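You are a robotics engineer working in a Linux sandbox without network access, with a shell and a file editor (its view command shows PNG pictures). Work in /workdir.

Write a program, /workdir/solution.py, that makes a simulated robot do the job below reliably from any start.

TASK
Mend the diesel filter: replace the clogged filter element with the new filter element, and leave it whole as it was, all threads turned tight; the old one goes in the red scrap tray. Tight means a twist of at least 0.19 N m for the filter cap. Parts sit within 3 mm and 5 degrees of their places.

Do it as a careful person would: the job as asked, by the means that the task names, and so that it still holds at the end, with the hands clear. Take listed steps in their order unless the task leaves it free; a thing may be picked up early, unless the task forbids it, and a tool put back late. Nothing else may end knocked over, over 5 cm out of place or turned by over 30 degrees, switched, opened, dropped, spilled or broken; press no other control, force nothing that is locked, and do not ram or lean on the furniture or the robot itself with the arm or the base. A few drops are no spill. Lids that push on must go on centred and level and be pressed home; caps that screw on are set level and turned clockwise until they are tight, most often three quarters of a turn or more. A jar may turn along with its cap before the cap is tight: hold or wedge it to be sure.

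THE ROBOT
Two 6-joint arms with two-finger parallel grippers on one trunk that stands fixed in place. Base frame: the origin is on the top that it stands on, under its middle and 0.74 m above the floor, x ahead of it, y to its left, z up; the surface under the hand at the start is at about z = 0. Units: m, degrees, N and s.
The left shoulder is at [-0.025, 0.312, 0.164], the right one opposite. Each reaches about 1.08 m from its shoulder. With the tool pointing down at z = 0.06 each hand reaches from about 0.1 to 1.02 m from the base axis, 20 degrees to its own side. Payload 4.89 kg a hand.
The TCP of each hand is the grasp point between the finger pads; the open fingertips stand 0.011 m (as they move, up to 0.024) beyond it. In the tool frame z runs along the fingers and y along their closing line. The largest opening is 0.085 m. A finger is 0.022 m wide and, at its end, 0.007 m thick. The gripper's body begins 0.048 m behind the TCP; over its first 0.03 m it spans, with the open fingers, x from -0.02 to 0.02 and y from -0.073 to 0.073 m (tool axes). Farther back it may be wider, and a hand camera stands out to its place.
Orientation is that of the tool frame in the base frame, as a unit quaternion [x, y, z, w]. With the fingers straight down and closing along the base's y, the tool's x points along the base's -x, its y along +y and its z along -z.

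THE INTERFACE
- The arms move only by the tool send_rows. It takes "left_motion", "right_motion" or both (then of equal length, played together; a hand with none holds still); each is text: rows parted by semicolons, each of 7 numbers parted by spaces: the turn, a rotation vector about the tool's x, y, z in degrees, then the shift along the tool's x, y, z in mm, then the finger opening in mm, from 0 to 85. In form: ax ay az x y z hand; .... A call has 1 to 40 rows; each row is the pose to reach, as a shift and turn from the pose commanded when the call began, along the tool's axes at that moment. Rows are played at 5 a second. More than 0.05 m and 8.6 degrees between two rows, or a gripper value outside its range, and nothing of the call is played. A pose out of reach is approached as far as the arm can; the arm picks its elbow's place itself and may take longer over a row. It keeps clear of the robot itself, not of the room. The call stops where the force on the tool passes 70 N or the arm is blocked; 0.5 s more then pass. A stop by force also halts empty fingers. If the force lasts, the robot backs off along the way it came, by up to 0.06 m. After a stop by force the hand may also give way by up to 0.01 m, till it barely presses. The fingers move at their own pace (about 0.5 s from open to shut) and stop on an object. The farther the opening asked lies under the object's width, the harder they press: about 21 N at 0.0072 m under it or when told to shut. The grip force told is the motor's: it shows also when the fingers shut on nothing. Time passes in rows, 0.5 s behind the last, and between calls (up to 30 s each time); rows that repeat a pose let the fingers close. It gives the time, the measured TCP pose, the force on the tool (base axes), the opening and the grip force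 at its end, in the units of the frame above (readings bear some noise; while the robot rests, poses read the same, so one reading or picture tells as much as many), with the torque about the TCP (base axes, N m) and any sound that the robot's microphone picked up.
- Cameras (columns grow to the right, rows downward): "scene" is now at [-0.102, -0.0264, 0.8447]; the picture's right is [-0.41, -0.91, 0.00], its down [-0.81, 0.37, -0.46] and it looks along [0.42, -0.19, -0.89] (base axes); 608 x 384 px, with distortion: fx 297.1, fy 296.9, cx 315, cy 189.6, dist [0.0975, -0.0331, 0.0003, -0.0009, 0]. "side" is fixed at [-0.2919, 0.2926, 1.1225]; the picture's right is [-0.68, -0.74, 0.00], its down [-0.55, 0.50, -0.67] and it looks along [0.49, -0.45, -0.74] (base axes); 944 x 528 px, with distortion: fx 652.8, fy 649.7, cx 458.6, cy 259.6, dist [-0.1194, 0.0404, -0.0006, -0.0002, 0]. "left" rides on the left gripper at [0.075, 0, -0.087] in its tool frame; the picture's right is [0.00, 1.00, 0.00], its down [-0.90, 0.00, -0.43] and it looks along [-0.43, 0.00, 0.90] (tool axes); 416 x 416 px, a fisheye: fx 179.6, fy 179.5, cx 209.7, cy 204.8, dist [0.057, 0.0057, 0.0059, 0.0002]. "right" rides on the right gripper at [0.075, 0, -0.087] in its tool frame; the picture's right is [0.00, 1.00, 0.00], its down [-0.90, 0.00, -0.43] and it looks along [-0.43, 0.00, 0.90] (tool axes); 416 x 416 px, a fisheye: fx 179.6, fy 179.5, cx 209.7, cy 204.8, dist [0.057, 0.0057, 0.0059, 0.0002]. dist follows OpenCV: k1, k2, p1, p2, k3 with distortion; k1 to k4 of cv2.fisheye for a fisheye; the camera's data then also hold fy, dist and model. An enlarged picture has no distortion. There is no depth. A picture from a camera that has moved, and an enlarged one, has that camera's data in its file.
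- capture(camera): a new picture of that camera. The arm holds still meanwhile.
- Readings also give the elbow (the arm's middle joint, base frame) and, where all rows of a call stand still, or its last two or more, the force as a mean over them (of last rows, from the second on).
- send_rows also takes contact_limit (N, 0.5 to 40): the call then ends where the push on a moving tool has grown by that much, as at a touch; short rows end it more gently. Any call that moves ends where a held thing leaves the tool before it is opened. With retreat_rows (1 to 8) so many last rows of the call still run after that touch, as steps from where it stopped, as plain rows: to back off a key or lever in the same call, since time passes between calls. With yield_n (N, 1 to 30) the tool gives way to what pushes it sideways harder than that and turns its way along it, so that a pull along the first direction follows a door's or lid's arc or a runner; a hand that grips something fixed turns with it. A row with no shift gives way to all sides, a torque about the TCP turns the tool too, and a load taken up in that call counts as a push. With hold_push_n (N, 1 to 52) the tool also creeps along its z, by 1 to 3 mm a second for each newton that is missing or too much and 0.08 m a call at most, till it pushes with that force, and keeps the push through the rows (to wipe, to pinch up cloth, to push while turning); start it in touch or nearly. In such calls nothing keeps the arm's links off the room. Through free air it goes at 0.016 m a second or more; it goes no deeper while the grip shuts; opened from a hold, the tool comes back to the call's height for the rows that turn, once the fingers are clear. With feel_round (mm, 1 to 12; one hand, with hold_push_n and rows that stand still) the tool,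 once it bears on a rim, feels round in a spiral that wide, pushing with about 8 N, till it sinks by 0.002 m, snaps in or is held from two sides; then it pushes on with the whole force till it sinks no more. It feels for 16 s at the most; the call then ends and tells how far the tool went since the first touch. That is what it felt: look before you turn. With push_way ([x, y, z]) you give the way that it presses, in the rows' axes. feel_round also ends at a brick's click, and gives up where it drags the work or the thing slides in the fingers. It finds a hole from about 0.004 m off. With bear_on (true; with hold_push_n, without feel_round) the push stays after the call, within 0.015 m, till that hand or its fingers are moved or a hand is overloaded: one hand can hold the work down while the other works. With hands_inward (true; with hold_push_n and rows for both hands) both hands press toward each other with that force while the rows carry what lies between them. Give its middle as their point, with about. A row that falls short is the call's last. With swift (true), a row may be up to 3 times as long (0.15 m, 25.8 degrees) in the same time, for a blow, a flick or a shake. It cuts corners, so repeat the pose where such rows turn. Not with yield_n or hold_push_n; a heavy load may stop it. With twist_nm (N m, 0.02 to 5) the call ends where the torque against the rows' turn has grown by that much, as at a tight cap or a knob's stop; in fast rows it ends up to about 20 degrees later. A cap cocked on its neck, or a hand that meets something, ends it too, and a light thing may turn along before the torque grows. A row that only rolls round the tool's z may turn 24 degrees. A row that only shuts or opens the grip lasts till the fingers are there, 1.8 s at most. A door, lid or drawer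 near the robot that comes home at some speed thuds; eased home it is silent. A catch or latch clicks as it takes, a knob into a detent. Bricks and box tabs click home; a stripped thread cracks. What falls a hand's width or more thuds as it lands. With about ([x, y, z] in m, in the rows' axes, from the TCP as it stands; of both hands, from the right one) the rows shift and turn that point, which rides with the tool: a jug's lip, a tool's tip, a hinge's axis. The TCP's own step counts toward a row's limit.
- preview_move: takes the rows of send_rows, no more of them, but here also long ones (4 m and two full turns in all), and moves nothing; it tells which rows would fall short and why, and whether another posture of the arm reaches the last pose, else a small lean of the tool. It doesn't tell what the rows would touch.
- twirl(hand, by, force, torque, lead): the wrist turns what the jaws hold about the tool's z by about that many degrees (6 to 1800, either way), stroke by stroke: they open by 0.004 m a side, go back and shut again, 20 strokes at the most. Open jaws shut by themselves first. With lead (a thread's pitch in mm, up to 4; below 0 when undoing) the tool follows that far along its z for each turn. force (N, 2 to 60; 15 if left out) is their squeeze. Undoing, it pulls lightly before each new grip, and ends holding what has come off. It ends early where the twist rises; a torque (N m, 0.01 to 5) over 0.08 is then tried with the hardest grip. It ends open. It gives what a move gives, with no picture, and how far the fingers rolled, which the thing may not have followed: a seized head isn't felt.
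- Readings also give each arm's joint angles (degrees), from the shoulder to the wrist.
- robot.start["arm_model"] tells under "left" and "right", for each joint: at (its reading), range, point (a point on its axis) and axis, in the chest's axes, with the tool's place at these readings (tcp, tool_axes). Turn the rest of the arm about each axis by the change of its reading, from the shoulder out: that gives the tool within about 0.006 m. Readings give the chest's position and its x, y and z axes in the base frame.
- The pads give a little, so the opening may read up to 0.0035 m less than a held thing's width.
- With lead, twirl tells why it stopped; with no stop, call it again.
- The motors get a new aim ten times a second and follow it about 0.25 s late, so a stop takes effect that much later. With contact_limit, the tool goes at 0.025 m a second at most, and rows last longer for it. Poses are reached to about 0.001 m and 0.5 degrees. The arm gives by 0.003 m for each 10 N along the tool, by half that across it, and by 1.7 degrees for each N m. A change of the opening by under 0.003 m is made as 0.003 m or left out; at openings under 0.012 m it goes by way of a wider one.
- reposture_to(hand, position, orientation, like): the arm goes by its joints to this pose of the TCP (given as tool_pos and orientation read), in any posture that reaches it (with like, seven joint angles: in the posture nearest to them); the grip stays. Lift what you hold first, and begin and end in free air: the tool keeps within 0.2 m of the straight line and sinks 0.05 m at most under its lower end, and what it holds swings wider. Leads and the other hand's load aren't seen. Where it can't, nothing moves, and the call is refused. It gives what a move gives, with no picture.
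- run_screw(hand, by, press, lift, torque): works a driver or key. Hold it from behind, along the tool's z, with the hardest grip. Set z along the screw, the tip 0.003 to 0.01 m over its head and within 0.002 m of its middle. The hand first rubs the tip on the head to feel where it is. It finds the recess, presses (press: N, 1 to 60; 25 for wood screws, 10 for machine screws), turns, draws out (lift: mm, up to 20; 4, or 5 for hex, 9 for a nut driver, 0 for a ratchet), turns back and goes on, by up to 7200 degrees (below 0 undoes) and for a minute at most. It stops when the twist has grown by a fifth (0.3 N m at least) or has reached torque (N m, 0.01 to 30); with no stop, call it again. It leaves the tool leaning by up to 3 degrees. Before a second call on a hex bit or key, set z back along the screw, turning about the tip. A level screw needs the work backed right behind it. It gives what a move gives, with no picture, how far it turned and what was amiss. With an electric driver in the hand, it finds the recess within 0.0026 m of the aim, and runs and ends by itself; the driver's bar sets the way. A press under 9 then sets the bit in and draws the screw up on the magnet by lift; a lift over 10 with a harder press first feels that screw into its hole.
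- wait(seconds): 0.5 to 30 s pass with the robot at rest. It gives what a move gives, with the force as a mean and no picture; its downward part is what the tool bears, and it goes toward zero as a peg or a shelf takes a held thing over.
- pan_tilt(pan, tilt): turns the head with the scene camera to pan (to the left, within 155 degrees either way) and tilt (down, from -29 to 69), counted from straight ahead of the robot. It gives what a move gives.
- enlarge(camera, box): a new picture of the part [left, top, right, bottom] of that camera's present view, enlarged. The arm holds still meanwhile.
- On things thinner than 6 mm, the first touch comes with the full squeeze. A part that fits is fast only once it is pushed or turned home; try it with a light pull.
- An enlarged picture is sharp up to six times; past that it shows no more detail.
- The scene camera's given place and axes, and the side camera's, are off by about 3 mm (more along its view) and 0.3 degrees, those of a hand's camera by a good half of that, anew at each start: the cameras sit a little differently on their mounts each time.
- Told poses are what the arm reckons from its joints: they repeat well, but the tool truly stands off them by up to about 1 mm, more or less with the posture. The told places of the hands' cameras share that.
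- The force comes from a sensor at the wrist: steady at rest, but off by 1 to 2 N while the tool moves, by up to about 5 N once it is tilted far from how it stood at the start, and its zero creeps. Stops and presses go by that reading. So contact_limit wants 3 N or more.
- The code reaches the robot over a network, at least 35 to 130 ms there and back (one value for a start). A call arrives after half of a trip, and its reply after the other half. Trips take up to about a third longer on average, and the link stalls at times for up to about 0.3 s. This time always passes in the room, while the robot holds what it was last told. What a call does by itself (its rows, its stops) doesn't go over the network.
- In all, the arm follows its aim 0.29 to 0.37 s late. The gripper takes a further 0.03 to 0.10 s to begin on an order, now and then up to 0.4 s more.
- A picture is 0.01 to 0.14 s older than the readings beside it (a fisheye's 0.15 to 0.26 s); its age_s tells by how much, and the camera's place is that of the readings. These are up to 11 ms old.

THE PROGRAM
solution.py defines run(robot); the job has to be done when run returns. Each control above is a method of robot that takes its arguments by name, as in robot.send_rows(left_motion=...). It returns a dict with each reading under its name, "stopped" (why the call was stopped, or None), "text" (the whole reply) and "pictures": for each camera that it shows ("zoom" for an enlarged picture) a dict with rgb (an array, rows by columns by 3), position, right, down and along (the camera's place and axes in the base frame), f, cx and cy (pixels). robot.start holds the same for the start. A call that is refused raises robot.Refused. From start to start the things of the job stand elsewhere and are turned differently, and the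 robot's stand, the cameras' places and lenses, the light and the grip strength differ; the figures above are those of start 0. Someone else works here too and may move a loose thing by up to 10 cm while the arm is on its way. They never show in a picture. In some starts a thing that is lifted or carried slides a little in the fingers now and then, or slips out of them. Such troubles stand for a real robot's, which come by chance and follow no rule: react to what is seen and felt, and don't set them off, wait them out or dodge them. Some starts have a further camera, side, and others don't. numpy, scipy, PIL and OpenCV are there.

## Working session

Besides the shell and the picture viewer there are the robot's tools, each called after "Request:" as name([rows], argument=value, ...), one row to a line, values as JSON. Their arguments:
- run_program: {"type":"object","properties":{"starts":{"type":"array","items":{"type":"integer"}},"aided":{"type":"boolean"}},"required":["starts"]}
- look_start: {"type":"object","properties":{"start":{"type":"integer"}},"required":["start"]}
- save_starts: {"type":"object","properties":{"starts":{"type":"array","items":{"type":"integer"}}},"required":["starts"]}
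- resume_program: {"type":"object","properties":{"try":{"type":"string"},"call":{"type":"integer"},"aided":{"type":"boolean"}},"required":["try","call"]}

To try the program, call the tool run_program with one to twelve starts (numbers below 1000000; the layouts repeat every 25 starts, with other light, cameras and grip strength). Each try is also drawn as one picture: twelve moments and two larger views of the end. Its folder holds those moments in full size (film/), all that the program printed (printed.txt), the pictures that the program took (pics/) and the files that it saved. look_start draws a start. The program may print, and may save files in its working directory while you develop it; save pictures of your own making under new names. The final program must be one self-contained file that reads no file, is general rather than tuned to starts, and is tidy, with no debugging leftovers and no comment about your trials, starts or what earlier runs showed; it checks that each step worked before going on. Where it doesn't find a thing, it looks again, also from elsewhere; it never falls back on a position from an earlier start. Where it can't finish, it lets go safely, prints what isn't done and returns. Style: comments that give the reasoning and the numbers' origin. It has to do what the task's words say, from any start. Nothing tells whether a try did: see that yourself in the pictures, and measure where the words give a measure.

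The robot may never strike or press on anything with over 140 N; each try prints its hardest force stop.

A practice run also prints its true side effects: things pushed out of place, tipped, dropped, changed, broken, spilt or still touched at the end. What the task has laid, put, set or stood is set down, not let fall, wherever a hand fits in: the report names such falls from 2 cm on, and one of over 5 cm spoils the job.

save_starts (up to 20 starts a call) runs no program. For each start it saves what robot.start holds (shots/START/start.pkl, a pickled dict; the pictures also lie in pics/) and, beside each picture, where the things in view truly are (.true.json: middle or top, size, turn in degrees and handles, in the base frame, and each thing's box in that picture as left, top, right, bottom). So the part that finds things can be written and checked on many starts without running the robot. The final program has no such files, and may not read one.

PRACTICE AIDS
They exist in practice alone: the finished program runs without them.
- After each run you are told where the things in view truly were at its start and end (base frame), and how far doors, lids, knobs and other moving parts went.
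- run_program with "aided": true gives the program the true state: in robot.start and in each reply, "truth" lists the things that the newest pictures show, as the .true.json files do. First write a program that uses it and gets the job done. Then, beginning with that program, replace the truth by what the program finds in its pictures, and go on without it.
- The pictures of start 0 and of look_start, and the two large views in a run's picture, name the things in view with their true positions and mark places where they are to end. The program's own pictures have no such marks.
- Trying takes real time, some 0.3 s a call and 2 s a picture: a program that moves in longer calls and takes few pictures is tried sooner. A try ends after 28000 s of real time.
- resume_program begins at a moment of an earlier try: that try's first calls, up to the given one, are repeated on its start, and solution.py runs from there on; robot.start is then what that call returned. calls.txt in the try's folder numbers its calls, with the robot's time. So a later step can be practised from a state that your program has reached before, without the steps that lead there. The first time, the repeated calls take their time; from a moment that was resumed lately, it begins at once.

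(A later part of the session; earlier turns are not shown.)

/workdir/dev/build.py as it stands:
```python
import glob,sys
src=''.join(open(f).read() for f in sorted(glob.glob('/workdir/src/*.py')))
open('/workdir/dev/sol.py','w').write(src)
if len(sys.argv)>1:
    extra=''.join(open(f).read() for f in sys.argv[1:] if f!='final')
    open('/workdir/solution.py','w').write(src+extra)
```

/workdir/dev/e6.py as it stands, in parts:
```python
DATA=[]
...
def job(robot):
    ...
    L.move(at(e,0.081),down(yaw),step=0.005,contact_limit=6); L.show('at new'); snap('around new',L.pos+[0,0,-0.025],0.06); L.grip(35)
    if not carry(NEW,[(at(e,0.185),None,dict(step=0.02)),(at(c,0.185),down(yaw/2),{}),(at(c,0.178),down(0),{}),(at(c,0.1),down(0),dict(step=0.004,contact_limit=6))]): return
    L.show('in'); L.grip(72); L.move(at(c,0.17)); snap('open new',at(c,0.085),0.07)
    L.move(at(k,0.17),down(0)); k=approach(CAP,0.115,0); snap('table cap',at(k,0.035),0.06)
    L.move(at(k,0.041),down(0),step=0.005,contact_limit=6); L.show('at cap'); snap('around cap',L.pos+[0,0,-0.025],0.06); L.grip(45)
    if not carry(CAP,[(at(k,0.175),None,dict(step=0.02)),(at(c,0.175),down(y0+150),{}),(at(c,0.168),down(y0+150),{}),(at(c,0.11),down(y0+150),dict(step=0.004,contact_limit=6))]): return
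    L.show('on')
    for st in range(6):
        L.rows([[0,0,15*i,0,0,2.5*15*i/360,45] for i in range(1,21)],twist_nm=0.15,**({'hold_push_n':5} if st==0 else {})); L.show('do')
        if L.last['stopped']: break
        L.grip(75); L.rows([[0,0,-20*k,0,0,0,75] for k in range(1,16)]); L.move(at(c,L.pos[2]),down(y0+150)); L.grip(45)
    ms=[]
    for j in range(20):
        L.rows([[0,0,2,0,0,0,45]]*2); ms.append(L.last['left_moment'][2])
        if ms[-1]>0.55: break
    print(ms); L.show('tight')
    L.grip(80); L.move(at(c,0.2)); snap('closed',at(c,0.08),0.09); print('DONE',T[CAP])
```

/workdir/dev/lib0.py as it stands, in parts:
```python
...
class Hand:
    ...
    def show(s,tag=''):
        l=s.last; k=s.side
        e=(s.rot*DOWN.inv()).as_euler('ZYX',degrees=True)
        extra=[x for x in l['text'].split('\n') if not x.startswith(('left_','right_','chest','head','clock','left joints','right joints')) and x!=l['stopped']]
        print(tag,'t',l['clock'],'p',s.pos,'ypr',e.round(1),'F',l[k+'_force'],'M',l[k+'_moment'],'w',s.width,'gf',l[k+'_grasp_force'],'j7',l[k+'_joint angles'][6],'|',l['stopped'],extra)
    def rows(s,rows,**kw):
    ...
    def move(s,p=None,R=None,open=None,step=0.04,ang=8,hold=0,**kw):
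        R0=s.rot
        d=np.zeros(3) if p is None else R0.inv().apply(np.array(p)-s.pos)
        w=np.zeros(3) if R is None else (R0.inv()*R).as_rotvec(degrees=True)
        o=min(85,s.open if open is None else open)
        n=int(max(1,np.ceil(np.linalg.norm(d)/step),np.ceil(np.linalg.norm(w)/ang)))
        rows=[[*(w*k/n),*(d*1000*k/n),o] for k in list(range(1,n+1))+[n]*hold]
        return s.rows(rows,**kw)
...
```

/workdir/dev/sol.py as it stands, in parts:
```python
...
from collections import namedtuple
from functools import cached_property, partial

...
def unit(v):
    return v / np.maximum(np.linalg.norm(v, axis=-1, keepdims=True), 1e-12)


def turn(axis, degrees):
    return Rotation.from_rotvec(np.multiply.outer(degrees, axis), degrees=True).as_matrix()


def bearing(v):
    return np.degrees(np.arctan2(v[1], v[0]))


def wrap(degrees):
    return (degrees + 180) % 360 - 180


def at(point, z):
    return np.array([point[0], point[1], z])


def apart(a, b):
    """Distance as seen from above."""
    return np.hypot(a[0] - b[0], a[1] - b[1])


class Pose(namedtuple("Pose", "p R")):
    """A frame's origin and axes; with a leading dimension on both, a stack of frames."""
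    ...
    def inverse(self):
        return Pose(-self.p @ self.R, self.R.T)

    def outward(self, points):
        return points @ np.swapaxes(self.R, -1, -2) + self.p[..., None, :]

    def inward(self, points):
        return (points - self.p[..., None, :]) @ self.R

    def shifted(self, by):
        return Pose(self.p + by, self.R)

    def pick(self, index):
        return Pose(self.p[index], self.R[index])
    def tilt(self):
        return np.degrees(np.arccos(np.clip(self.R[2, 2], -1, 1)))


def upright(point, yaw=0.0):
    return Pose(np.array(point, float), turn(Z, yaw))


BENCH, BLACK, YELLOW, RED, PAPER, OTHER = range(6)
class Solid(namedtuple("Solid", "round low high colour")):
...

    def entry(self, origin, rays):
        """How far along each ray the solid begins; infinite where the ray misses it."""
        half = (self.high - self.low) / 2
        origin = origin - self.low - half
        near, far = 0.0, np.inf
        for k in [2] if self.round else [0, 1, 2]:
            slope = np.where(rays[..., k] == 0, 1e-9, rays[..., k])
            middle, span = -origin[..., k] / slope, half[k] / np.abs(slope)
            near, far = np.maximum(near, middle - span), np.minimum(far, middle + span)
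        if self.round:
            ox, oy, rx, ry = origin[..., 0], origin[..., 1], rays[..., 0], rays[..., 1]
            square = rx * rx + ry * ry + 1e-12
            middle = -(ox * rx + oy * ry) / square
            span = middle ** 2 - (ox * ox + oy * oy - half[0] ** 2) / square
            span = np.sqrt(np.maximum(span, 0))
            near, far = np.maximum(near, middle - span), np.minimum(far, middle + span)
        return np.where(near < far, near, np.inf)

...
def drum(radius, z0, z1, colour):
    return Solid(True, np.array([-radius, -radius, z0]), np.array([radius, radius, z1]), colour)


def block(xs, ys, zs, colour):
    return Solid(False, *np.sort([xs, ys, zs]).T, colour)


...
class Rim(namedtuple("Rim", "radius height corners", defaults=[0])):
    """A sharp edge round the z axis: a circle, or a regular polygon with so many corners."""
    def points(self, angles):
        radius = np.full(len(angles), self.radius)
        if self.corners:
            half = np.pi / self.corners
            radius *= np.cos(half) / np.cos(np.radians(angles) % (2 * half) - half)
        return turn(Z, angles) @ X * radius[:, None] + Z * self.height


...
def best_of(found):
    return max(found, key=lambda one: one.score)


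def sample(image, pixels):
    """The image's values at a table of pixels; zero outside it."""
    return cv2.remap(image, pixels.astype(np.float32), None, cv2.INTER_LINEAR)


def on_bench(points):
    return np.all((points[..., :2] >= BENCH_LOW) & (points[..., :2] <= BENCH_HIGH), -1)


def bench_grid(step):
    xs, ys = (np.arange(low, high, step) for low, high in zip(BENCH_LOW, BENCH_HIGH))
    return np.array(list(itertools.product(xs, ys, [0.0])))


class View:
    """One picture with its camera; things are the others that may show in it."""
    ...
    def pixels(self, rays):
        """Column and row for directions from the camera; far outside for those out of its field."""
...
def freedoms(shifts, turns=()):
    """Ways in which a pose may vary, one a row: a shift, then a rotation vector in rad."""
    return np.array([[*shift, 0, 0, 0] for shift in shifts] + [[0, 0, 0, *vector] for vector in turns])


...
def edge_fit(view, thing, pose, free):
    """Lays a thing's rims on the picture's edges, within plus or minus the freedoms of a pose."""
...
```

View /workdir/view/a.png

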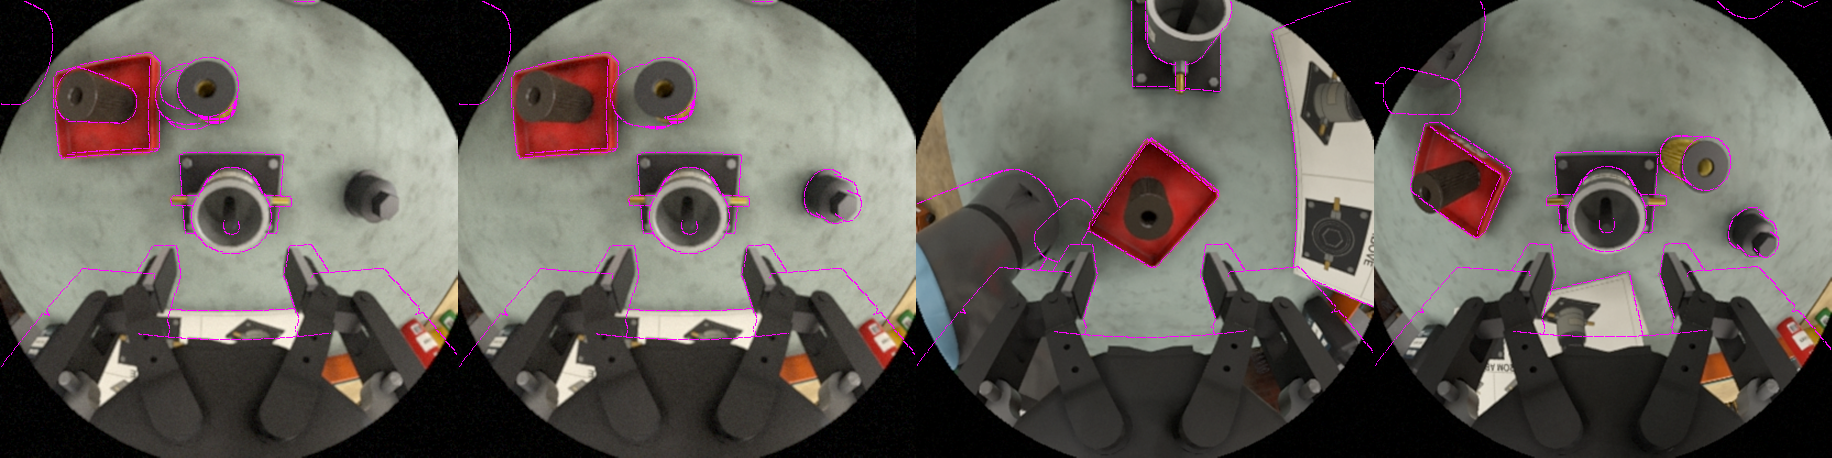

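```bash
cd /workdir && cat > src/b_things.py <<'E'


# ---------------------------------------------------------------------------------------------
# The things, each in a frame at the middle of its foot. Their sizes are measured in enlarged
# pictures; the two gripped diameters are also what the fingers read.
# ---------------------------------------------------------------------------------------------

RIM_Z = 0.085                           # the housing's mouth, where the loose cap rests
STANDPIPE_Z = 0.101                     # tip of the pipe that the element slides over
CAP_SEAT_Z = 0.077                      # foot of the cap when screwed home
ELEMENT_SEAT_Z = 0.030                  # foot of an element in the housing
PITCH = 0.0025                          # the cap's thread: 8 mm in a good three turns
TRAY_FLOOR_Z = 0.004
TRAY_INSIDE = np.array([0.07, 0.055])   # half sizes


@dataclass(eq=False)
class Thing:
    name: str
    solids: list
    rests: list = ()          # its poses on the bench, apart from where
    found_at: float = 1.0     # colour fit that shadows and look-alikes stay under
    pose: Pose = None         # where it was last seen

    def __post_init__(self):
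        low, high = np.min([s.low for s in self.solids], 0), np.max([s.high for s in self.solids], 0)
        self.middle, self.size = (low + high) / 2, high - low
        self.radius = np.linalg.norm(np.sort(self.size)[1:]) / 2

    def centre(self, pose=None):
        pose = pose or self.pose
        return pose.p + pose.R @ self.middle

    def cast(self, pose, origin, rays):
        return cast(self.solids, pose.inward(origin[None]), rays @ pose.R)

    def distance(self, points):
        local = self.pose.inward(points)
        return np.min([solid.distance(local) for solid in self.solids], 0)


@dataclass(eq=False)
class Part(Thing):
    """A round thing that the hand carries."""
    fallen: list = ()         # its poses when it lies on its side
    rims: list = ()
    grip_width: float = 0.0
    grip_height: float = 0.0  # of the TCP over its foot
    housing_z: tuple = ()     # lowest and highest place of its foot on the housing
    reversible: bool = False  # both ends are alike

    def spin(self, pose):
        """The turn about its axis that a fit has to cover, if one can be seen."""
        return [pose.R[:, 2] * np.pi / rim.corners for rim in self.rims if rim.corners]


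def resting(yaws=(0,), tilt=0.0, foot=(0, 0, 0)):
    return [upright([0, 0, 0], yaw) @ Pose(np.array(foot, float), turn(Y, tilt)) for yaw in yaws]


def make_element(name, pleats, found_at):
    """The fingers don't fit into the housing beside it and reach 21 mm beyond the TCP, so it is
    held 4 mm under its top: that leaves 5 mm over the housing's mouth when it is seated."""
    r, h, disc = 0.025, 0.085, 0.003
    solids = [drum(r, 0, disc, BLACK), drum(r, disc, h - disc, pleats), drum(r, h - disc, h, BLACK)]
    return Part(name, solids, resting(), found_at, fallen=resting(range(0, 180, 30), 90, (-h / 2, 0, r)),
                rims=[Rim(r, 0), Rim(r, h), Rim(0.0095, h)], grip_width=2 * r, grip_height=h - 0.004,
                housing_z=(ELEMENT_SEAT_Z, ELEMENT_SEAT_Z), reversible=True)


def make_cap():
    """It is held by its round dome, which suits any angle, with the fingertips over the flange."""
    flange, dome, nut = Rim(0.0366, 0.008), Rim(0.031, 0.045), Rim(0.0176, 0.067, corners=6)
    solids = [drum(flange.radius, flange.height, 0.012, BLACK), drum(dome.radius, 0, dome.height, BLACK),
              drum(nut.radius, dome.height, nut.height, BLACK)]
    return Part("filter cap", solids, resting(), 0.62, fallen=resting(range(0, 360, 45), 100, (-0.03, 0, 0.038)),
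                rims=[flange, dome, nut], grip_width=2 * dome.radius, grip_height=0.038,
                housing_z=(CAP_SEAT_Z, RIM_Z))


def make_housing():
    plate = block((-0.055, 0.055), (-0.065, 0.065), (0, 0.008), BLACK)
    pipes = block((-0.005, 0.005), (-0.073, 0.073), (0.023, 0.033), OTHER)
    bowl, standpipe = drum(0.038, 0.008, RIM_Z, OTHER), drum(0.007, RIM_Z, STANDPIPE_Z, OTHER)
    return Thing("filter housing", [plate, pipes, bowl, standpipe], resting(range(0, 180, 45)), 0.68)


def make_tray():
    (x, y), wall, height = TRAY_INSIDE, 0.004, 0.025
    solids = [block((-x, x), (-y, y), (0, TRAY_FLOOR_Z), RED)]
    for side in (-1, 1):
        solids.append(block((side * x, side * (x + wall)), (-y, y), (0, height), RED))
        solids.append(block((-x, x), (side * y, side * (y + wall)), (0, height), RED))
    return Thing("scrap tray", solids, resting(range(0, 180, 45)), 0.5)


def make_leaflet():
    """An A3 card that leans back by 28 degrees; only an obstacle."""
    card = block((0, 0.004), (-0.21, 0.21), (0, 0.297), PAPER)
    return Thing("leaflet", [card], resting(range(-45, 46, 15), 28), 0.38)


def make_trunk(arm_bases):
    """The robot's own parts near the work: the camera mast with its foot, and the arms' bases."""
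    mast = [drum(0.048, 0, 0.08, OTHER), block((-0.1, 0.063), (-0.03, 0.03), (0.08, 0.11), OTHER),
            block((-0.15, 0.02), (-0.025, 0.025), (0.11, 0.8), OTHER)]
    bases = [drum(0.08, 0, 0.24, OTHER).shifted(at(base, 0)) for base in arm_bases]
    return Thing("robot", mast + bases, pose=upright([0, 0, 0]))


def make_gripper(pose, width):
    """What the gripper hides from its own camera, in the tool frame."""
    solids = [block((-0.02, 0.02), (-0.075, 0.075), (-0.13, -0.052), OTHER)]
    tip = 0.024 - 0.012 * (width / 0.085) ** 3   # the fingers reach farther as they shut
    for side in (-1, 1):
        inner = side * (width / 2 - 0.001)
        solids.append(block((-0.012, 0.012), (inner, inner + side * 0.015), (tip - 0.045, tip), OTHER))
        solids.append(block((-0.02, 0.02), (inner, side * 0.075), (-0.05, tip - 0.038), OTHER))
    return Thing("gripper", solids, pose=pose)
E
python3 - <<'E'
s=open('/workdir/src/a_geometry.py').read()
s=s.replace("from functools","from dataclasses import dataclass, replace\nfrom functools")
s=s.replace('''    def entry(self''','''    def shifted(self, by):
        return self._replace(low=self.low + by, high=self.high + by)

    def entry(self''')
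open('/workdir/src/a_geometry.py','w').write(s)
E
cat > src/d_hand.py <<'E'


# ---------------------------------------------------------------------------------------------
# Moving. The fingers always close along a level line, so a stance of five numbers tells a tool
# pose: x, y, z, the yaw (0: camera toward the robot; not wrapped, as the last joint has stops)
# and the lean about the closing line (above 0: the camera on the upper side).
# ---------------------------------------------------------------------------------------------

OPEN = 0.085
ROW_SHIFT, ROW_TURN = 0.035, 7.5   # a row may have 0.05 m and 8.6 degrees
ROLL = 150                         # used of the last joint's 175 degrees either way
ARM_REACH = 0.808                  # upper arm and forearm, 0.817 m, just short of straight

# Balls (x, y, z, radius in the tool frame) that cover the fingers, the body and the camera.
HAND_BALLS = np.array(
    [(0, side * y, z, radius) for side in (-1, 1)
     for y, z, radius in ((0.044, 0.003, 0.012), (0.048, -0.02, 0.014), (0.053, -0.05, 0.022))]
    + [(0, 0, z, 0.047) for z in (-0.1, -0.14, -0.18)] + [(0.08, 0, -0.103, 0.028), (-0.045, 0, -0.12, 0.028)])


class Unfinished(Exception):
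    """The job cannot go on."""


class Mishap(Exception):
    """A move went wrong in a way that a new look and a new try can mend."""


def stance(point, yaw, lean=0.0):
    return np.array([*point, yaw, lean], float)


def tool_pose(stances):
    return Pose(stances[..., :3], turn(Z, stances[..., 3]) @ turn(Y, 180 + stances[..., 4]))


def raised(stances, z):
    """The same stances, at that height at least."""
    return np.maximum(stances, [-np.inf, -np.inf, z, -np.inf, -np.inf])


def steps(corners, shift):
    """Stances along straight lines through the corners, the first one left out."""
    lines = []
    for start, end in zip(corners, corners[1:]):
        way = end - start
        count = int(np.ceil(max(np.linalg.norm(way[:3]) / shift, np.linalg.norm(way[3:]) / ROW_TURN)))
        lines.append(np.linspace(start, end, count + 1)[1:])
    return np.concatenate(lines + [corners[-1][None]])


class Hand:
    def __init__(self, robot, side):
        self.robot, self.side, self.reading = robot, side, robot.start
        self.opening = OPEN
        model = robot.start["arm_model"][side]
        self.base = np.add(robot.start["chest position"], model["point"][0])
        self.sense = model["axis"][0][2]   # the two arms count their joints opposite ways

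    def read(self, name):
        return np.array(self.reading[f"{self.side}_{name}"])

    @property
    def pose(self):
        return Pose(self.read("tool_pos"), Rotation.from_quat(self.read("orientation")).as_matrix())

    @property
    def stance(self):
        (p, R), joints = self.pose, self.read("joint angles")
        about = self.sense * (joints[0] - joints[-1])
        return stance(p, about + wrap(bearing(R[:, 1]) - 90 - about), np.degrees(np.arcsin(R[2, 0])))

    def wrist(self, stances):
        """The places of the three wrist joints, and the bearing of the arm's upright plane.

        From the arm model: the first lies 0.242 m behind the TCP and 0.134 m beside that plane,
        the second 0.1 m farther, square to the tool, the third across in the plane itself.
        """
        along = tool_pose(stances).R[..., 2]
        first = stances[..., :3] - 0.242 * along
        x, y, _ = np.moveaxis(first - self.base, -1, 0)
        plane = np.degrees(np.arctan2(y, x) + np.arcsin(np.minimum(0.134 / np.hypot(x, y), 1)))
        across = turn(Z, plane) @ Y
        second = first + 0.1 * unit(np.cross(across, along))
        return np.stack([first, second, second + 0.134 * across], -2), plane

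    def middle_yaw(self, point):
        """The yaw at which the last joint is in the middle of its range."""
        return self.wrist(stance(point, 0))[1]

    def reaches(self, stances):
        joints, plane = self.wrist(stances)
        stretch = np.linalg.norm(joints[..., 2, :] - self.base, axis=-1)
        return (stretch > 0.2) & (stretch < ARM_REACH) & (np.abs(stances[..., 3] - plane) < ROLL + 15)

    def send(self, moves, **stops):
        """Plays rows of a turn (degrees) and a shift (m). True if the call was stopped."""
        rows = [[*move[:3], *np.multiply(move[3:], 1000), self.opening * 1000] for move in moves]
        text = "; ".join(" ".join(f"{number:.3f}" for number in row) for row in rows)
        self.reading = self.robot.send_rows(**{f"{self.side}_motion": text}, **stops)
        return self.reading["stopped"] is not None

    def go(self, *corners, shift=ROW_SHIFT, **stops):
        """Goes straight through the stances. True if it was stopped on the way."""
        path = steps([self.stance, *corners], shift)
        for part in np.array_split(path, -(-len(path) // 23)):   # 23 rows stay under half a turn
            here, there = self.pose, tool_pose(part)
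            turns = Rotation.from_matrix(here.R.T @ there.R).as_rotvec(degrees=True)
            if self.send(np.hstack([turns, here.inward(there.p)]), **stops):
                return True
        return False

    def feel(self, goal, newtons):
        """Goes slowly (0.02 m/s) toward a stance. True if it touched something."""
        return self.go(goal, shift=0.004, contact_limit=newtons)

    def grip(self, opening):
        self.opening = min(opening, OPEN)
        self.send(np.zeros((3, 6)))

    def screw(self, degrees, per_row, **stops):
        """Rolls about the tool's axis, clockwise from above, and follows the cap's thread."""
        angles = np.linspace(0, degrees, int(np.ceil(abs(degrees) / per_row)) + 1)[1:]
        return self.send([[0, 0, angle, 0, 0, PITCH * angle / 360] for angle in angles], **stops)
E
cat > src/e_bench.py <<'E'


# ---------------------------------------------------------------------------------------------
# Finding, taking and putting things with the left hand and its camera.
# ---------------------------------------------------------------------------------------------

TRIES = 6
SHARP = 0.69       # edge fit: rims on their own edges give 0.72 or more
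HIGH_Z = 0.38      # TCP well over the leaflet (0.265 m), the tallest thing about
CARRY_Z = STANDPIPE_Z + 0.03   # foot of a carried part, with room for a slide in the fingers
ROOM = 0.02        # wanted between the hand and other things

# From any two neighbours among these the camera sees most of the bench, and from different sides.
STATIONS = [stance((0.36, 0.05, HIGH_Z), 0), stance((0.25, -0.22, 0.36), 0), stance((0.42, -0.15, 0.36), -90),
            stance((0.2, 0.0, 0.33), -150), stance((0.42, 0.15, 0.36), 45)]


class Worker:
    def __init__(self, robot):
        self.robot, self.hand, self.other_hand = robot, Hand(robot, "left"), Hand(robot, "right")
        self.housing, self.cap, self.tray, self.leaflet = make_housing(), make_cap(), make_tray(), make_leaflet()
        self.old = make_element("clogged element", BLACK, found_at=0.62)
        self.new = make_element("new element", YELLOW, found_at=0.38)
        self.things = [self.housing, self.cap, self.old, self.new, self.tray, self.leaflet,
                       make_trunk([self.hand.base, self.other_hand.base])]
        self.first_view, self.first_pose = View(robot.start["pictures"]["left"], 0, []), self.hand.pose
        self.camera_shift = np.zeros(3)   # true less told place of the camera, in the tool frame
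        self.stations = itertools.cycle(STATIONS)
        self.overview = []                # the latest pictures from the stations
        self.held = self.in_hand = None   # the part in the fingers, and its pose in the tool frame

    # ----- looking

    def view(self, picture):
        gripper = make_gripper(self.hand.pose, self.hand.read("gripper_width"))
        return View(picture, self.hand.pose.R @ self.camera_shift, [*self.things, gripper])

    def look(self):
        return self.view(self.robot.capture(camera="left")["pictures"]["left"])

    def look_closely(self, point, radius=0.062):
        ray = (self.first_pose @ self.hand.pose.inverse()).outward(point[None])[0] - self.first_view.origin
        middle = self.first_view.pixels(ray)
        half = radius * self.first_view.picture["f"] / np.linalg.norm(ray)
        box = [int(edge) for edge in (*(middle - half), *(middle + half))]
        return self.view(self.robot.enlarge(camera="left", box=box)["pictures"]["zoom"])

    def in_tray(self, points):
        return np.all(np.abs(self.tray.pose.inward(points)[..., :2]) < TRAY_INSIDE, -1)

    def in_housing(self, part):
        return apart(part.pose.p, self.housing.pose.p) < 0.02

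    def find(self, views, thing, within=np.inf):
        """Looks for a thing in wide pictures, within that distance of where it was."""
        spots = bench_grid(thing.radius / 4)
        if thing.pose:
            spots = spots[apart(spots.T, thing.centre()) < within]
        if isinstance(thing, Part) and self.tray.pose:
            spots[self.in_tray(spots), 2] = TRAY_FLOOR_Z
        found = search(views, thing, thing.rests, spots)
        if isinstance(thing, Part):
            found = best_of([found, search(views, thing, thing.fallen, spots)])
        if found.score >= thing.found_at:
            thing.pose = found.pose
        return found.score >= thing.found_at

    def survey(self, *things):
        """Looks over the whole bench, from one station after another, till the things are found."""
        missing, self.overview = things, []
        for _ in range(len(STATIONS) + 1):
            self.travel(next(self.stations))
            self.overview = [*self.overview[-1:], self.look()]
            if len(self.overview) == 2:
                missing = [thing for thing in missing if not self.find(self.overview, thing)]
                if missing in ([], [self.leaflet]):
                    return
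        raise Unfinished("not found: " + ", ".join(thing.name for thing in missing))

    def measure(self, part, guess, ranges, tilts=()):
        """Refines a guess at a part's pose in an enlarged picture. False if it isn't there."""
        view = self.look_closely(part.centre(guess))
        found = edge_fit(view, part, guess, freedoms(ranges, [*tilts, *part.spin(guess)]))
        there = found.score >= SHARP and np.linalg.norm(part.centre(found.pose) - part.centre(guess)) < 0.02
        if there:
            part.pose = found.pose
        return there

    def hover(self, point):
        """Brings the open hand 0.05 m over a point, from where the camera sees what is under it."""
        self.travel(self.choose([stance(point + 0.05 * Z, yaw, lean)
                                 for yaw in self.yaws(point) for lean in (0, -20, 20)]))

    def locate(self, part):
        """Goes over a part and measures where it is now, wherever it has been moved or has fallen."""
        axis = self.housing.pose.p
        if apart(part.centre(), axis) < 0.05:
            self.hover(at(axis, part.housing_z[1] + part.size[2]))
            if self.measure(part, upright(at(axis, np.mean(part.housing_z))), np.diag([0.004, 0.004, 0.008])):
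                return
            if not self.find([self.look()], part, within=0.2):
                self.survey(part)
        for _ in range(2 * TRIES):
            expected = part.centre()
            self.hover(at(expected, part.size[2]))
            if not self.find([self.look()], part, within=0.15):
                self.survey(part)
                continue
            # Only two pictures in a row that agree show that the part is at rest.
            rough = part.centre()
            if apart(rough, expected) > 0.015:
                continue
            if part.pose.tilt() < 45 and self.measure(part, part.pose, [0.008 * X, 0.008 * Y]):
                expected = part.centre()
            if apart(rough, expected) < 0.003:
                return
        raise Unfinished(f"the {part.name} could not be located")

    def check_hold(self):
        """Sees how the part sits in the fingers now. False if it cannot be fitted like that."""
        tool = self.hand.pose
        x, y, z = tool.R.T
        if not self.measure(self.held, tool @ self.in_hand, [0.01 * x, 0.002 * y, 0.012 * z], tilts=[0.3 * y]):
            return False
        self.in_hand = tool.inverse() @ self.held.pose
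        return abs(self.upright_lean()) < 10   # beyond that a fingertip would meet the housing

    # ----- getting about

    def clearance(self, stances, ignore=None):
        """The least distance of the hand and wrist from the bench and the known things."""
        centres = np.concatenate([tool_pose(stances).outward(HAND_BALLS[:, :3]), self.hand.wrist(stances)[0]], -2)
        return (self.gaps(centres, ignore) - [*HAND_BALLS[:, 3], 0.06, 0.06, 0.06]).min(-1)

    def gaps(self, points, ignore=None):
        others = [thing for thing in self.things if thing.pose and thing not in (self.held, ignore)]
        return np.min([points[..., 2], *(thing.distance(points) for thing in others)], 0)

    def yaws(self, point):
        return self.hand.middle_yaw(point) + np.arange(-ROLL, ROLL + 1, 10)

    def merits(self, stances, ignore=None):
        """Room counts most, up to 1.5 ROOM; then an upright tool; then a short turn."""
        room = np.min([self.clearance(stances + stance(Z * up, 0), ignore) for up in (0, 0.03, 0.06)], 0)
        effort = 5e-4 * np.abs(stances[:, 4]) + 2e-5 * np.abs(stances[:, 3] - self.hand.stance[3])
        merits = np.where(self.hand.reaches(stances) & (room > 0), np.minimum(room, 1.5 * ROOM) - effort, -np.inf)
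        if not np.isfinite(merits).any():
            raise Unfinished(f"the hand cannot get to {stances[0, :3].round(2)}")
        return merits

    def choose(self, stances):
        return stances[np.argmax(self.merits(np.array(stances)))]

    def travel(self, goal):
        """Goes to a stance by the first route that has room: straight, arched, or up, across
        and down; if need be it turns the hand out over the middle of the bench."""
        start = self.hand.stance
        middle = (start + goal) / 2
        routes = [[goal]]
        for z in max(start[2], goal[2]) + np.array([0, 0.04, 0.08, 0.14, 0.25]):
            up, down = raised(start, z), raised(goal, z)
            turning = [stance((0.25, middle[1], z), *end[3:]) for end in (start, goal)]
            routes += [[raised(middle, z), goal], [up, down, goal], [up, *turning, down, goal]]
        rooms = []
        for route in routes:
            path = steps([start, *route], 0.01)
            room = self.clearance(path)
            if self.held:
                foot = Rim(self.held.size[0] / 2, 0).points(np.arange(0, 360, 30))
                room = np.minimum(room, self.gaps(tool_pose(path).outward(self.in_hand.outward(foot))).min(-1))
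            wanted = min(ROOM, room[0] - 0.003, room[-1] - 0.003)
            rooms.append(min(room.min() - wanted, 0) if self.hand.reaches(path).all() else -np.inf)
            if rooms[-1] == 0:
                break
        if max(rooms) < -ROOM:
            raise Unfinished(f"no free way to {goal[:3].round(2)}")
        stopped = self.hand.go(*routes[np.argmax(rooms)])
        self.check_grip()
        if stopped:
            raise Mishap(f"the arm was stopped on its way ({self.hand.reading['stopped']})")

    def rise(self, z):
        """Straight up to that height, or as near as the arm reaches."""
        path = steps([self.hand.stance, raised(self.hand.stance, z)], 0.005)
        self.hand.go(path[max(self.hand.reaches(path).sum() - 1, 0)], shift=0.015)
        self.check_grip()

    # ----- taking and putting

    def grip(self, part):
        """Asks for 15 mm less than the part's width: the full squeeze, and a loss shows plainly."""
        self.hand.grip(part.grip_width - 0.015)
        self.held, self.in_hand = part, self.hand.pose.inverse() @ part.pose
        self.check_grip()

    def check_grip(self):
        part = self.held
        if part:
            part.pose = self.hand.pose @ self.in_hand
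            if abs(self.hand.read("gripper_width") - part.grip_width) > 0.006:
                self.held = None
                raise Mishap(f"the {part.name} is not in the fingers")

    def release(self):
        self.held = None
        self.hand.grip(OPEN)

    def grasps(self, part):
        """Pairs of a stance that takes the part and the part's pose as that stance takes it."""
        pose = part.pose
        if pose.tilt() < 45:
            point = pose.p + part.grip_height * Z
            leans = [0] if self.in_housing(part) else [0, -25, 25]
            return [(stance(point, yaw, lean), pose) for yaw in self.yaws(point) for lean in leans]
        # A fallen part is taken aslant from its top end, a little off its middle so that this end
        # clears the gripper's body; leaning as far the other way then stands it up.
        flipped = pose @ Pose(2 * part.middle, turn(Y, 180))
        return [(stance(part.centre() + 0.01 * way.R[:, 2] + 0.004 * Z, bearing(way.R[:, 2]) + yaw, lean), way)
                for way in ([pose, flipped] if part.reversible else [pose])
                for yaw, lean in ((-180, -45), (180, -45), (-360, 45), (0, 45))]

    def reach_for(self, part):
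        """Lowers the open fingers round a part that has just been located, and grips it."""
        stances, poses = zip(*self.grasps(part))
        best = np.argmax(self.merits(np.array(stances), ignore=part))
        part.pose = poses[best]
        self.travel(raised(stances[best], part.centre()[2] + part.size[2] / 2 + 0.02))
        if self.hand.feel(stances[best], 6):
            raise Mishap(f"the fingers touched something on their way round the {part.name}")
        self.grip(part)

    def lift(self):
        self.rise(self.hand.pose.p[2] + CARRY_Z - self.held.pose.p[2])

    def upright_lean(self):
        """The lean of the tool at which the held part is upright."""
        x, _, z = self.in_hand.R[:, 2]
        return np.degrees(np.arctan2(x, -z))

    def holding_at(self, foot, yaw):
        """The stance that has the held part upright with its foot there."""
        goal = stance(foot, yaw, self.upright_lean())
        goal[:3] -= tool_pose(goal).R @ self.in_hand.p
        return goal

    def put(self, places, over_z, exact=False):
        """Sets the held part down by feel, from the height over_z, at the first of the places
        that suits the hand. False, and still holding it, if it did not get there."""
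        options = [(place, yaw) for place in places for yaw in self.yaws(place)]
        merits = self.merits(np.array([self.holding_at(place, yaw) for place, yaw in options]))
        merits[~self.hand.reaches(np.array([self.holding_at(at(place, over_z), yaw) for place, yaw in options]))] -= 1
        place, yaw = options[np.argmax(merits - 1e-4 * np.repeat(range(len(places)), len(options) // len(places)))]
        self.travel(self.holding_at(at(place, over_z), yaw))
        if not self.check_hold() and exact:
            return False
        self.travel(self.holding_at(at(place, over_z - 0.015), yaw))
        # It aims 5 mm deeper, as the arm gives by 2 mm before the touch is felt.
        self.hand.feel(self.holding_at(place - 0.005 * Z, yaw), 5)
        self.check_grip()
        if self.held.pose.p[2] > place[2] + 0.01:
            self.lift()
            return False
        top = place[2] + self.held.size[2]
        self.release()
        self.rise(top + 0.05)
        return True

    def free_places(self):
        """Places on bare bench with room all round, the best first."""
        spots = bench_grid(0.03)
        around = spots[:, None] + np.concatenate([Rim(r, 0).points(np.arange(0, 360, 45)) for r in (0.025, 0.06)])
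        bare = np.max([sample(view.colours, view.pixels(around - view.origin))[..., BENCH]
                       for view in self.overview], 0).min(-1) > 0.5
        spots = spots[bare & on_bench(around).all(-1) & (apart(spots.T, self.hand.base) > 0.38)]
        room = np.min([thing.distance(spots + z * Z) for thing in self.things if thing.pose and thing is not self.held
                       for z in (0.02, 0.1)], 0)
        return spots[np.argsort(0.1 * apart(spots.T, self.housing.pose.p) - np.minimum(room, 0.14))[:3]]

    def set_aside(self):
        """The slow way down begins above the tallest loose part, in case one has been moved there."""
        if not self.put(self.free_places(), over_z=0.115):
            self.survey(*[thing for thing in (self.tray, self.new, self.cap)
                          if thing is not self.held and not self.in_housing(thing)])
            if not self.put(self.free_places(), over_z=0.115):
                raise Unfinished(f"no free place for the {self.held.name}")
E
cat > src/f_job.py <<'E'


# ---------------------------------------------------------------------------------------------
# The job. Each step looks first, acts only if there is something left to do, and is repeated
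# till a look shows that it is done; so a mishap only means another round.
# ---------------------------------------------------------------------------------------------

TIGHT = 0.19     # N m, from the task
SEAL = 0.15      # N m more than the running thread takes: the cap has met its seal
HOME = 0.45      # N m; squeezing the seal takes up to 0.38, then the cap bears on the housing


class FilterChange(Worker):
    def clear_right_arm(self):
        """Swings the idle arm up and round to the back, which also turns its shoulder away."""
        hand = self.other_hand
        start = raised(hand.stance, HIGH_Z)
        angle, radius = bearing(start[:3] - hand.base), apart(start, hand.base)
        arc = [stance(at(hand.base, start[2]) + turn(Z, a) @ X * r, start[3] + a - angle)
               for a, r in np.linspace((angle, radius), (-140, 0.48), 2 + int(abs(angle + 140) / 4))]
        if hand.go(*arc, shift=0.045):
            raise Unfinished("the right arm was stopped on its way aside")
        self.rise(HIGH_Z)
        return True

    def find_everything(self):
        """The housing's axis is measured from two opposite sides: the mean is free of the camera's
        mounting error, and the difference tells that error."""
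        cap_on = [solid.shifted(CAP_SEAT_Z * Z) for solid in self.cap.solids]
        closed = replace(self.housing, solids=self.housing.solids + cap_on)
        self.things.append(closed)
        self.survey(self.tray, self.leaflet, closed, self.new)
        guess, seen = upright(at(closed.pose.p, CAP_SEAT_Z)), []
        over = at(guess.p, 0.2)
        for yaw in self.hand.middle_yaw(over) + np.array([60, -120]):
            self.travel(stance(over, yaw))
            self.things.remove(closed)
            if self.measure(self.cap, guess, 0.012 * np.eye(3)):
                guess = self.cap.pose
                seen.append((guess.p, self.hand.pose.R))
            self.things.append(closed)
        self.things.remove(closed)
        if len(seen) < 2:
            self.cap.pose = None
            return False
        foot = at(np.mean([p for p, _ in seen], 0), CAP_SEAT_Z)
        self.camera_shift = np.mean([(foot - p) @ R for p, R in seen], 0)
        self.housing.pose, self.cap.pose = Pose(at(foot, 0), closed.pose.R), Pose(foot, guess.R)
        self.old.pose = upright(at(foot, ELEMENT_SEAT_Z))
        return True

    def regrip_cap(self, roll):
        """Takes the cap on the housing's axis, with the last joint at that angle."""
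        grip = at(self.housing.pose.p, self.cap.pose.p[2] + self.cap.grip_height)
        goal = stance(grip, self.hand.middle_yaw(grip) + roll)
        if self.held:
            self.release()
        else:
            self.travel(stance(grip + 0.05 * Z, self.hand.stance[3]))
        self.hand.screw(self.hand.stance[3] - goal[3], per_row=20, pitch=0)
        if self.hand.feel(goal, 6):
            raise Mishap("the fingers touched something on their way round the filter cap")
        self.grip(self.cap)

    def unscrew(self):
        """After each stroke a light pull tells whether the thread still holds: 6 N bend the arm
        by 2 mm, a free cap follows all the way."""
        for _ in range(TRIES + 1):
            self.regrip_cap(-ROLL)
            if self.hand.screw(-2 * ROLL, per_row=20, twist_nm=1.5):
                raise Mishap(f"the cap does not turn ({self.hand.reading['stopped']})")
            self.check_grip()
            before = self.hand.stance
            self.hand.go(raised(before, before[2] + 0.006), shift=0.001, contact_limit=6)
            if self.hand.pose.p[2] > before[2] + 0.004:
                return
        raise Unfinished("the cap does not come off")

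    def take_off_cap(self):
        self.locate(self.cap)
        if self.in_housing(self.cap):
            self.unscrew()
        elif self.in_tray(self.cap.centre()[None]):
            self.reach_for(self.cap)
        else:
            return True
        self.lift()
        self.set_aside()
        return False

    def tray_places(self):
        """Places that leave the element 8 mm from the tray's walls, the middle first."""
        play = TRAY_INSIDE - self.old.size[0] / 2 - 0.008
        offsets = sorted(itertools.product(*np.linspace(-play, play, 5).T, [TRAY_FLOOR_Z]), key=np.linalg.norm)
        return self.tray.pose.outward(np.array(offsets))

    def scrap_old_element(self):
        self.locate(self.old)
        if not self.find([self.look()], self.tray, within=0.15):
            self.survey(self.tray)
        if self.in_tray(self.old.centre()[None]):
            return True
        self.reach_for(self.old)
        self.lift()
        if not (self.check_hold() and self.put(self.tray_places(), over_z=0.055)):
            self.set_aside()
        return False

    def fit(self, part):
        """Takes a part from the bench to the housing; if it sits badly in the fingers or does not
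        go in, it is stood on the bench for a new grip."""
        self.reach_for(part)
        self.lift()
        place = at(self.housing.pose.p, part.housing_z[1])
        if not (self.check_hold() and self.put([place], over_z=CARRY_Z, exact=True)):
            self.set_aside()

    def fit_new_element(self):
        self.locate(self.new)
        if self.in_housing(self.new) and self.new.pose.p[2] < ELEMENT_SEAT_Z + 0.005:
            return True
        self.fit(self.new)
        return False

    def screw_on_cap(self):
        self.locate(self.cap)
        if apart(self.cap.pose.p, self.housing.pose.p) > 0.004:
            self.fit(self.cap)
            return False
        twist = self.tighten()
        self.release()
        self.rise(CAP_SEAT_Z + self.cap.size[2] + 0.05)
        self.locate(self.cap)
        if twist > 1.3 * TIGHT and self.in_housing(self.cap) and self.cap.pose.p[2] < CAP_SEAT_Z + 0.003:
            print(f"The cap is home, tightened with {twist:.2f} N m.")
            return True
        self.unscrew()
        self.lift()
        self.set_aside()
        return False

    def tighten(self):
        """Turns the cap down, and gives the twist that it bears at the end."""
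        zero = self.hand.read("moment")[2]
        for stroke in range(TRIES + 1):
            self.regrip_cap(ROLL)
            push = {"hold_push_n": 5} if stroke == 0 else {}   # so that the thread takes
            sealed = self.hand.screw(2 * ROLL, per_row=15, twist_nm=SEAL, **push)
            self.check_grip()
            if sealed or self.hand.read("moment")[2] - zero > SEAL:
                break
        else:
            return 0.0
        if self.hand.read("joint angles")[-1] < 50 - ROLL:
            self.regrip_cap(0)
        # Against the housing each degree adds 0.6 N m, so the rest goes a degree at a time.
        for _ in range(50):
            self.hand.screw(1, per_row=0.5)
            twist = self.hand.read("moment")[2] - zero
            if twist > HOME:
                break
        self.check_grip()
        return twist

    def withdraw(self):
        self.travel(STATIONS[0])
        return True

    def complete(self, step):
        for _ in range(TRIES + 1):
            try:
                if step():
                    return
            except Mishap as mishap:
                print(f"Trying again: {mishap}.")
                self.let_go()
        raise Unfinished("too many tries")

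    def let_go(self):
        """Opens the fingers only where what they hold is borne, and lifts the hand clear."""
        if self.held and self.held.pose.p[2] > (self.held.housing_z[1] if self.in_housing(self.held) else 0) + 0.01:
            try:
                self.set_aside()
            except (Unfinished, Mishap, self.robot.Refused):
                if self.held:
                    self.hand.feel(self.hand.stance - stance(Z * self.held.pose.p[2], 0), 5)
        self.release()
        self.rise(0.2)


def run(robot):
    job = FilterChange(robot)
    plan = [(job.clear_right_arm, "making room"),
            (job.find_everything, "finding the parts"),
            (job.take_off_cap, "taking off the cap"),
            (job.scrap_old_element, "putting the clogged element in the scrap tray"),
            (job.fit_new_element, "fitting the new element"),
            (job.screw_on_cap, "screwing the cap tight"),
            (job.withdraw, "taking the hand away")]
    for done, (step, _) in enumerate(plan):
        try:
            job.complete(step)
        except (Unfinished, robot.Refused) as reason:
            print(f"Stopped: {reason}. Not done: {'; '.join(what for _, what in plan[done:])}.")
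            job.let_go()
            return
    print("The filter is mended.")
E
python3 - <<'E'
s=open('/workdir/src/d_hand.py').read()
s=s.replace("def screw(self, degrees, per_row, **stops)","def screw(self, degrees, per_row, pitch=PITCH, **stops)").replace("PITCH * angle / 360","pitch * angle / 360").replace("int(np.ceil(abs(degrees) / per_row)) + 1)[1:]","max(int(np.ceil(abs(degrees) / per_row)), 1) + 1)[1:]")
open('/workdir/src/d_hand.py','w').write(s)
E
cat > dev/harness.py <<'E'


# ===== dev harness =====
import builtins, inspect, pickle, time, traceback
np.set_printoptions(precision=4,suppress=True,linewidth=200)
LOG=open('log.txt','w'); TRUTH={}; DATA=[]
NAMES={'filter cap':'filter cap','clogged element':'clogged filter element','new element':'new filter element','scrap tray':'scrap tray'}
def log(*a): builtins.print(*a,file=LOG,flush=True)
def print(*a): builtins.print(*a); log('PRINT',*a)
def who(): return '/'.join(f.function for f in inspect.stack(0)[::-1] if f.function not in ('run','_run','complete','who','call','send','<module>','wrapped','<listcomp>') and f.filename==who.__code__.co_filename)
class Spy:
    def __init__(s,r): s.r=r; s.start=r.start; s.Refused=r.Refused; s.n=0; s.hook=None
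    def __getattr__(s,name):
        def call(**kw):
            if s.hook: kw=s.hook(name,kw,who()) or kw
            o=getattr(s.r,name)(**kw); s.n+=1; s.last=o
            for t in o.get('truth',[]): TRUTH[t['name']]=t
            if name=='send_rows':
                k='left' if 'left_motion' in kw else 'right'; R=Rotation.from_quat(o[k+'_orientation']).as_matrix()
                snd=[x for x in o['text'].split('\n') if 'sound' in x or 'heard' in x or 'thud' in x]
                log(s.n,who(),'t',o['clock'],o[k+'_tool_pos'],'yaw %.0f lean %.1f'%(wrap(bearing(R[:,1])-90),np.degrees(np.arcsin(R[2,0]))),'j7',o[k+'_joint angles'][6],'F',o[k+'_force'],'M',o[k+'_moment'][2],'w',o[k+'_gripper_width'],(o['stopped'] or '')[:110],snd or '')
            elif o.get('pictures'): DATA.append(dict(tag=who(),n=s.n,pic=list(o['pictures'].values())[0],truth=o.get('truth'),pos=o['left_tool_pos'],quat=o['left_orientation'],width=o['left_gripper_width']))
            return o
        return call
def err(thing,pose):
    t=TRUTH.get(NAMES.get(thing.name))
    return ('err %s true tilt %s'%(((thing.centre(pose)-t['centre'])*1000).round(1),t.get('tilt'))) if t and 'centre' in t else ''
def spy_fit(f,label):
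    def wrapped(v,thing,*a):
        t0=time.process_time(); r=f(v,thing,*a)
        log('     ',label,who(),'|',thing.name,'%.2f'%r.score,thing.centre(r.pose),'tilt %.1f'%r.pose.tilt(),err(thing,r.pose),'%.1fs'%(time.process_time()-t0)); return r
    return wrapped
search=spy_fit(search,'SEARCH'); edge_fit=spy_fit(edge_fit,'EDGE')
_run=run
HOOK=None
def run(robot):
    s=Spy(robot)
    if HOOK: s.hook=HOOK(s)
    try: _run(s)
    except Exception: log(traceback.format_exc()); raise
    finally: pickle.dump(DATA,open('pics.pkl','wb'))
E
python3 dev/build.py dev/harness.py && wc -l dev/sol.py && cd /tmp && python3 -c "import sys; sys.path.insert(0,'/workdir/dev'); import sol"
```

```text
1076 dev/sol.py
```

Request:
run_program(starts=[0], aided=true)

```text
start 0: the program crashed; ended at 10 s after 5 calls; force stops 0; side effects: none; picture: runs/012_start0/film.png
truly, at the start (base frame, m): new filter element middle [0.268, -0.026, 0.043], turned 129.0 degrees; filter cap middle [0.21, -0.18, 0.111], turned -90.0 degrees; red scrap tray top [0.311, -0.354, 0.004], turned -108.0 degrees; sealed diesel additive bottle middle [0.6, -0.68, 0.11], turned -70.0 degrees; leaflet middle [0.534, -0.264, 0.133], turned -83.0 degrees; silicone can middle [0.78, -0.55, 0.108], turned 69.0 degrees; scrap tray middle [0.311, -0.354, 0.013], turned -108.0 degrees
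truly, at the end (base frame, m): new filter element middle [0.268, -0.026, 0.043], turned 129.0 degrees; filter cap middle [0.21, -0.18, 0.111], turned -90.0 degrees; red scrap tray top [0.311, -0.354, 0.004], turned -108.0 degrees
Traceback (most recent call last):
  File "solution.py", line 1115, in run
    try: _run(s)
         ~~~~^^^
  File "solution.py", line 1071, in run
    job.complete(step)
    ~~~~~~~~~~~~^^^^^^
  File "solution.py", line 1041, in complete
    if step():
       ~~~~^^
  File "solution.py", line 901, in find_everything
    self.survey(self.tray, self.leaflet, closed, self.new)
    ~~~~~~~~~~~^^^^^^^^^^^^^^^^^^^^^^^^^^^^^^^^^^^^^^^^^^^
  File "solution.py", line 657, in survey
    self.overview = [*self.overview[-1:], self.look()]
                                          ~~~~~~~~~^^
  File "solution.py", line 623, in look
    return self.view(self.robot.capture(camera="left")["pictures"]["left"])
                     ~~~~~~~~~~~~~~~~~~^^^^^^^^^^^^^^^
  File "solution.py", line 1098, in call
    elif o.get('pictures'): DATA.append(dict(tag=who(),n=s.n,pic=list(o['pictures'].values())[0],truth=o.get('truth'),pos=o['left_tool_pos'],quat=o['left_orientation'],width=o['left_gripper_width']))
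                                                                                                                          ~^^^^^^^^^^^^^^^^^
KeyError: 'left_tool_pos'
```

```bash
cd /workdir && python3 - <<'E'
s=open('dev/harness.py').read()
s=s.replace("s.n+=1; s.last=o","s.n+=1\n            if name=='send_rows': s.last=o").replace("s.hook=None","s.hook=None; s.last=r.start").replace("pos=o['left_tool_pos'],quat=o['left_orientation'],width=o['left_gripper_width']","pos=s.last['left_tool_pos'],quat=s.last['left_orientation'],width=s.last['left_gripper_width']")
open('dev/harness.py','w').write(s)
E
python3 dev/build.py dev/harness.py
```

```text
(no output)
```

Request:
run_program(starts=[0], aided=true)

```text
start 0: the program ran to its end; ended at 272 s after 142 calls; force stops 0; side effects: none; picture: runs/013_start0/film.png
truly, at the start (base frame, m): new filter element middle [0.268, -0.026, 0.043], turned 129.0 degrees; filter cap middle [0.21, -0.18, 0.111], turned -90.0 degrees; red scrap tray top [0.311, -0.354, 0.004], turned -108.0 degrees; sealed diesel additive bottle middle [0.6, -0.68, 0.11], turned -70.0 degrees; leaflet middle [0.534, -0.264, 0.133], turned -83.0 degrees; silicone can middle [0.78, -0.55, 0.108], turned 69.0 degrees; scrap tray middle [0.311, -0.354, 0.013], turned -108.0 degrees
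truly, at the end (base frame, m): new filter element middle [0.21, -0.18, 0.073], turned 123.0 degrees; filter cap middle [0.21, -0.18, 0.111], turned 18.0 degrees; clogged filter element middle [0.314, -0.353, 0.047], turned -89.0 degrees; red scrap tray top [0.311, -0.354, 0.004], turned -108.0 degrees
The cap is home, tightened with 0.74 N m.
The filter is mended.
```

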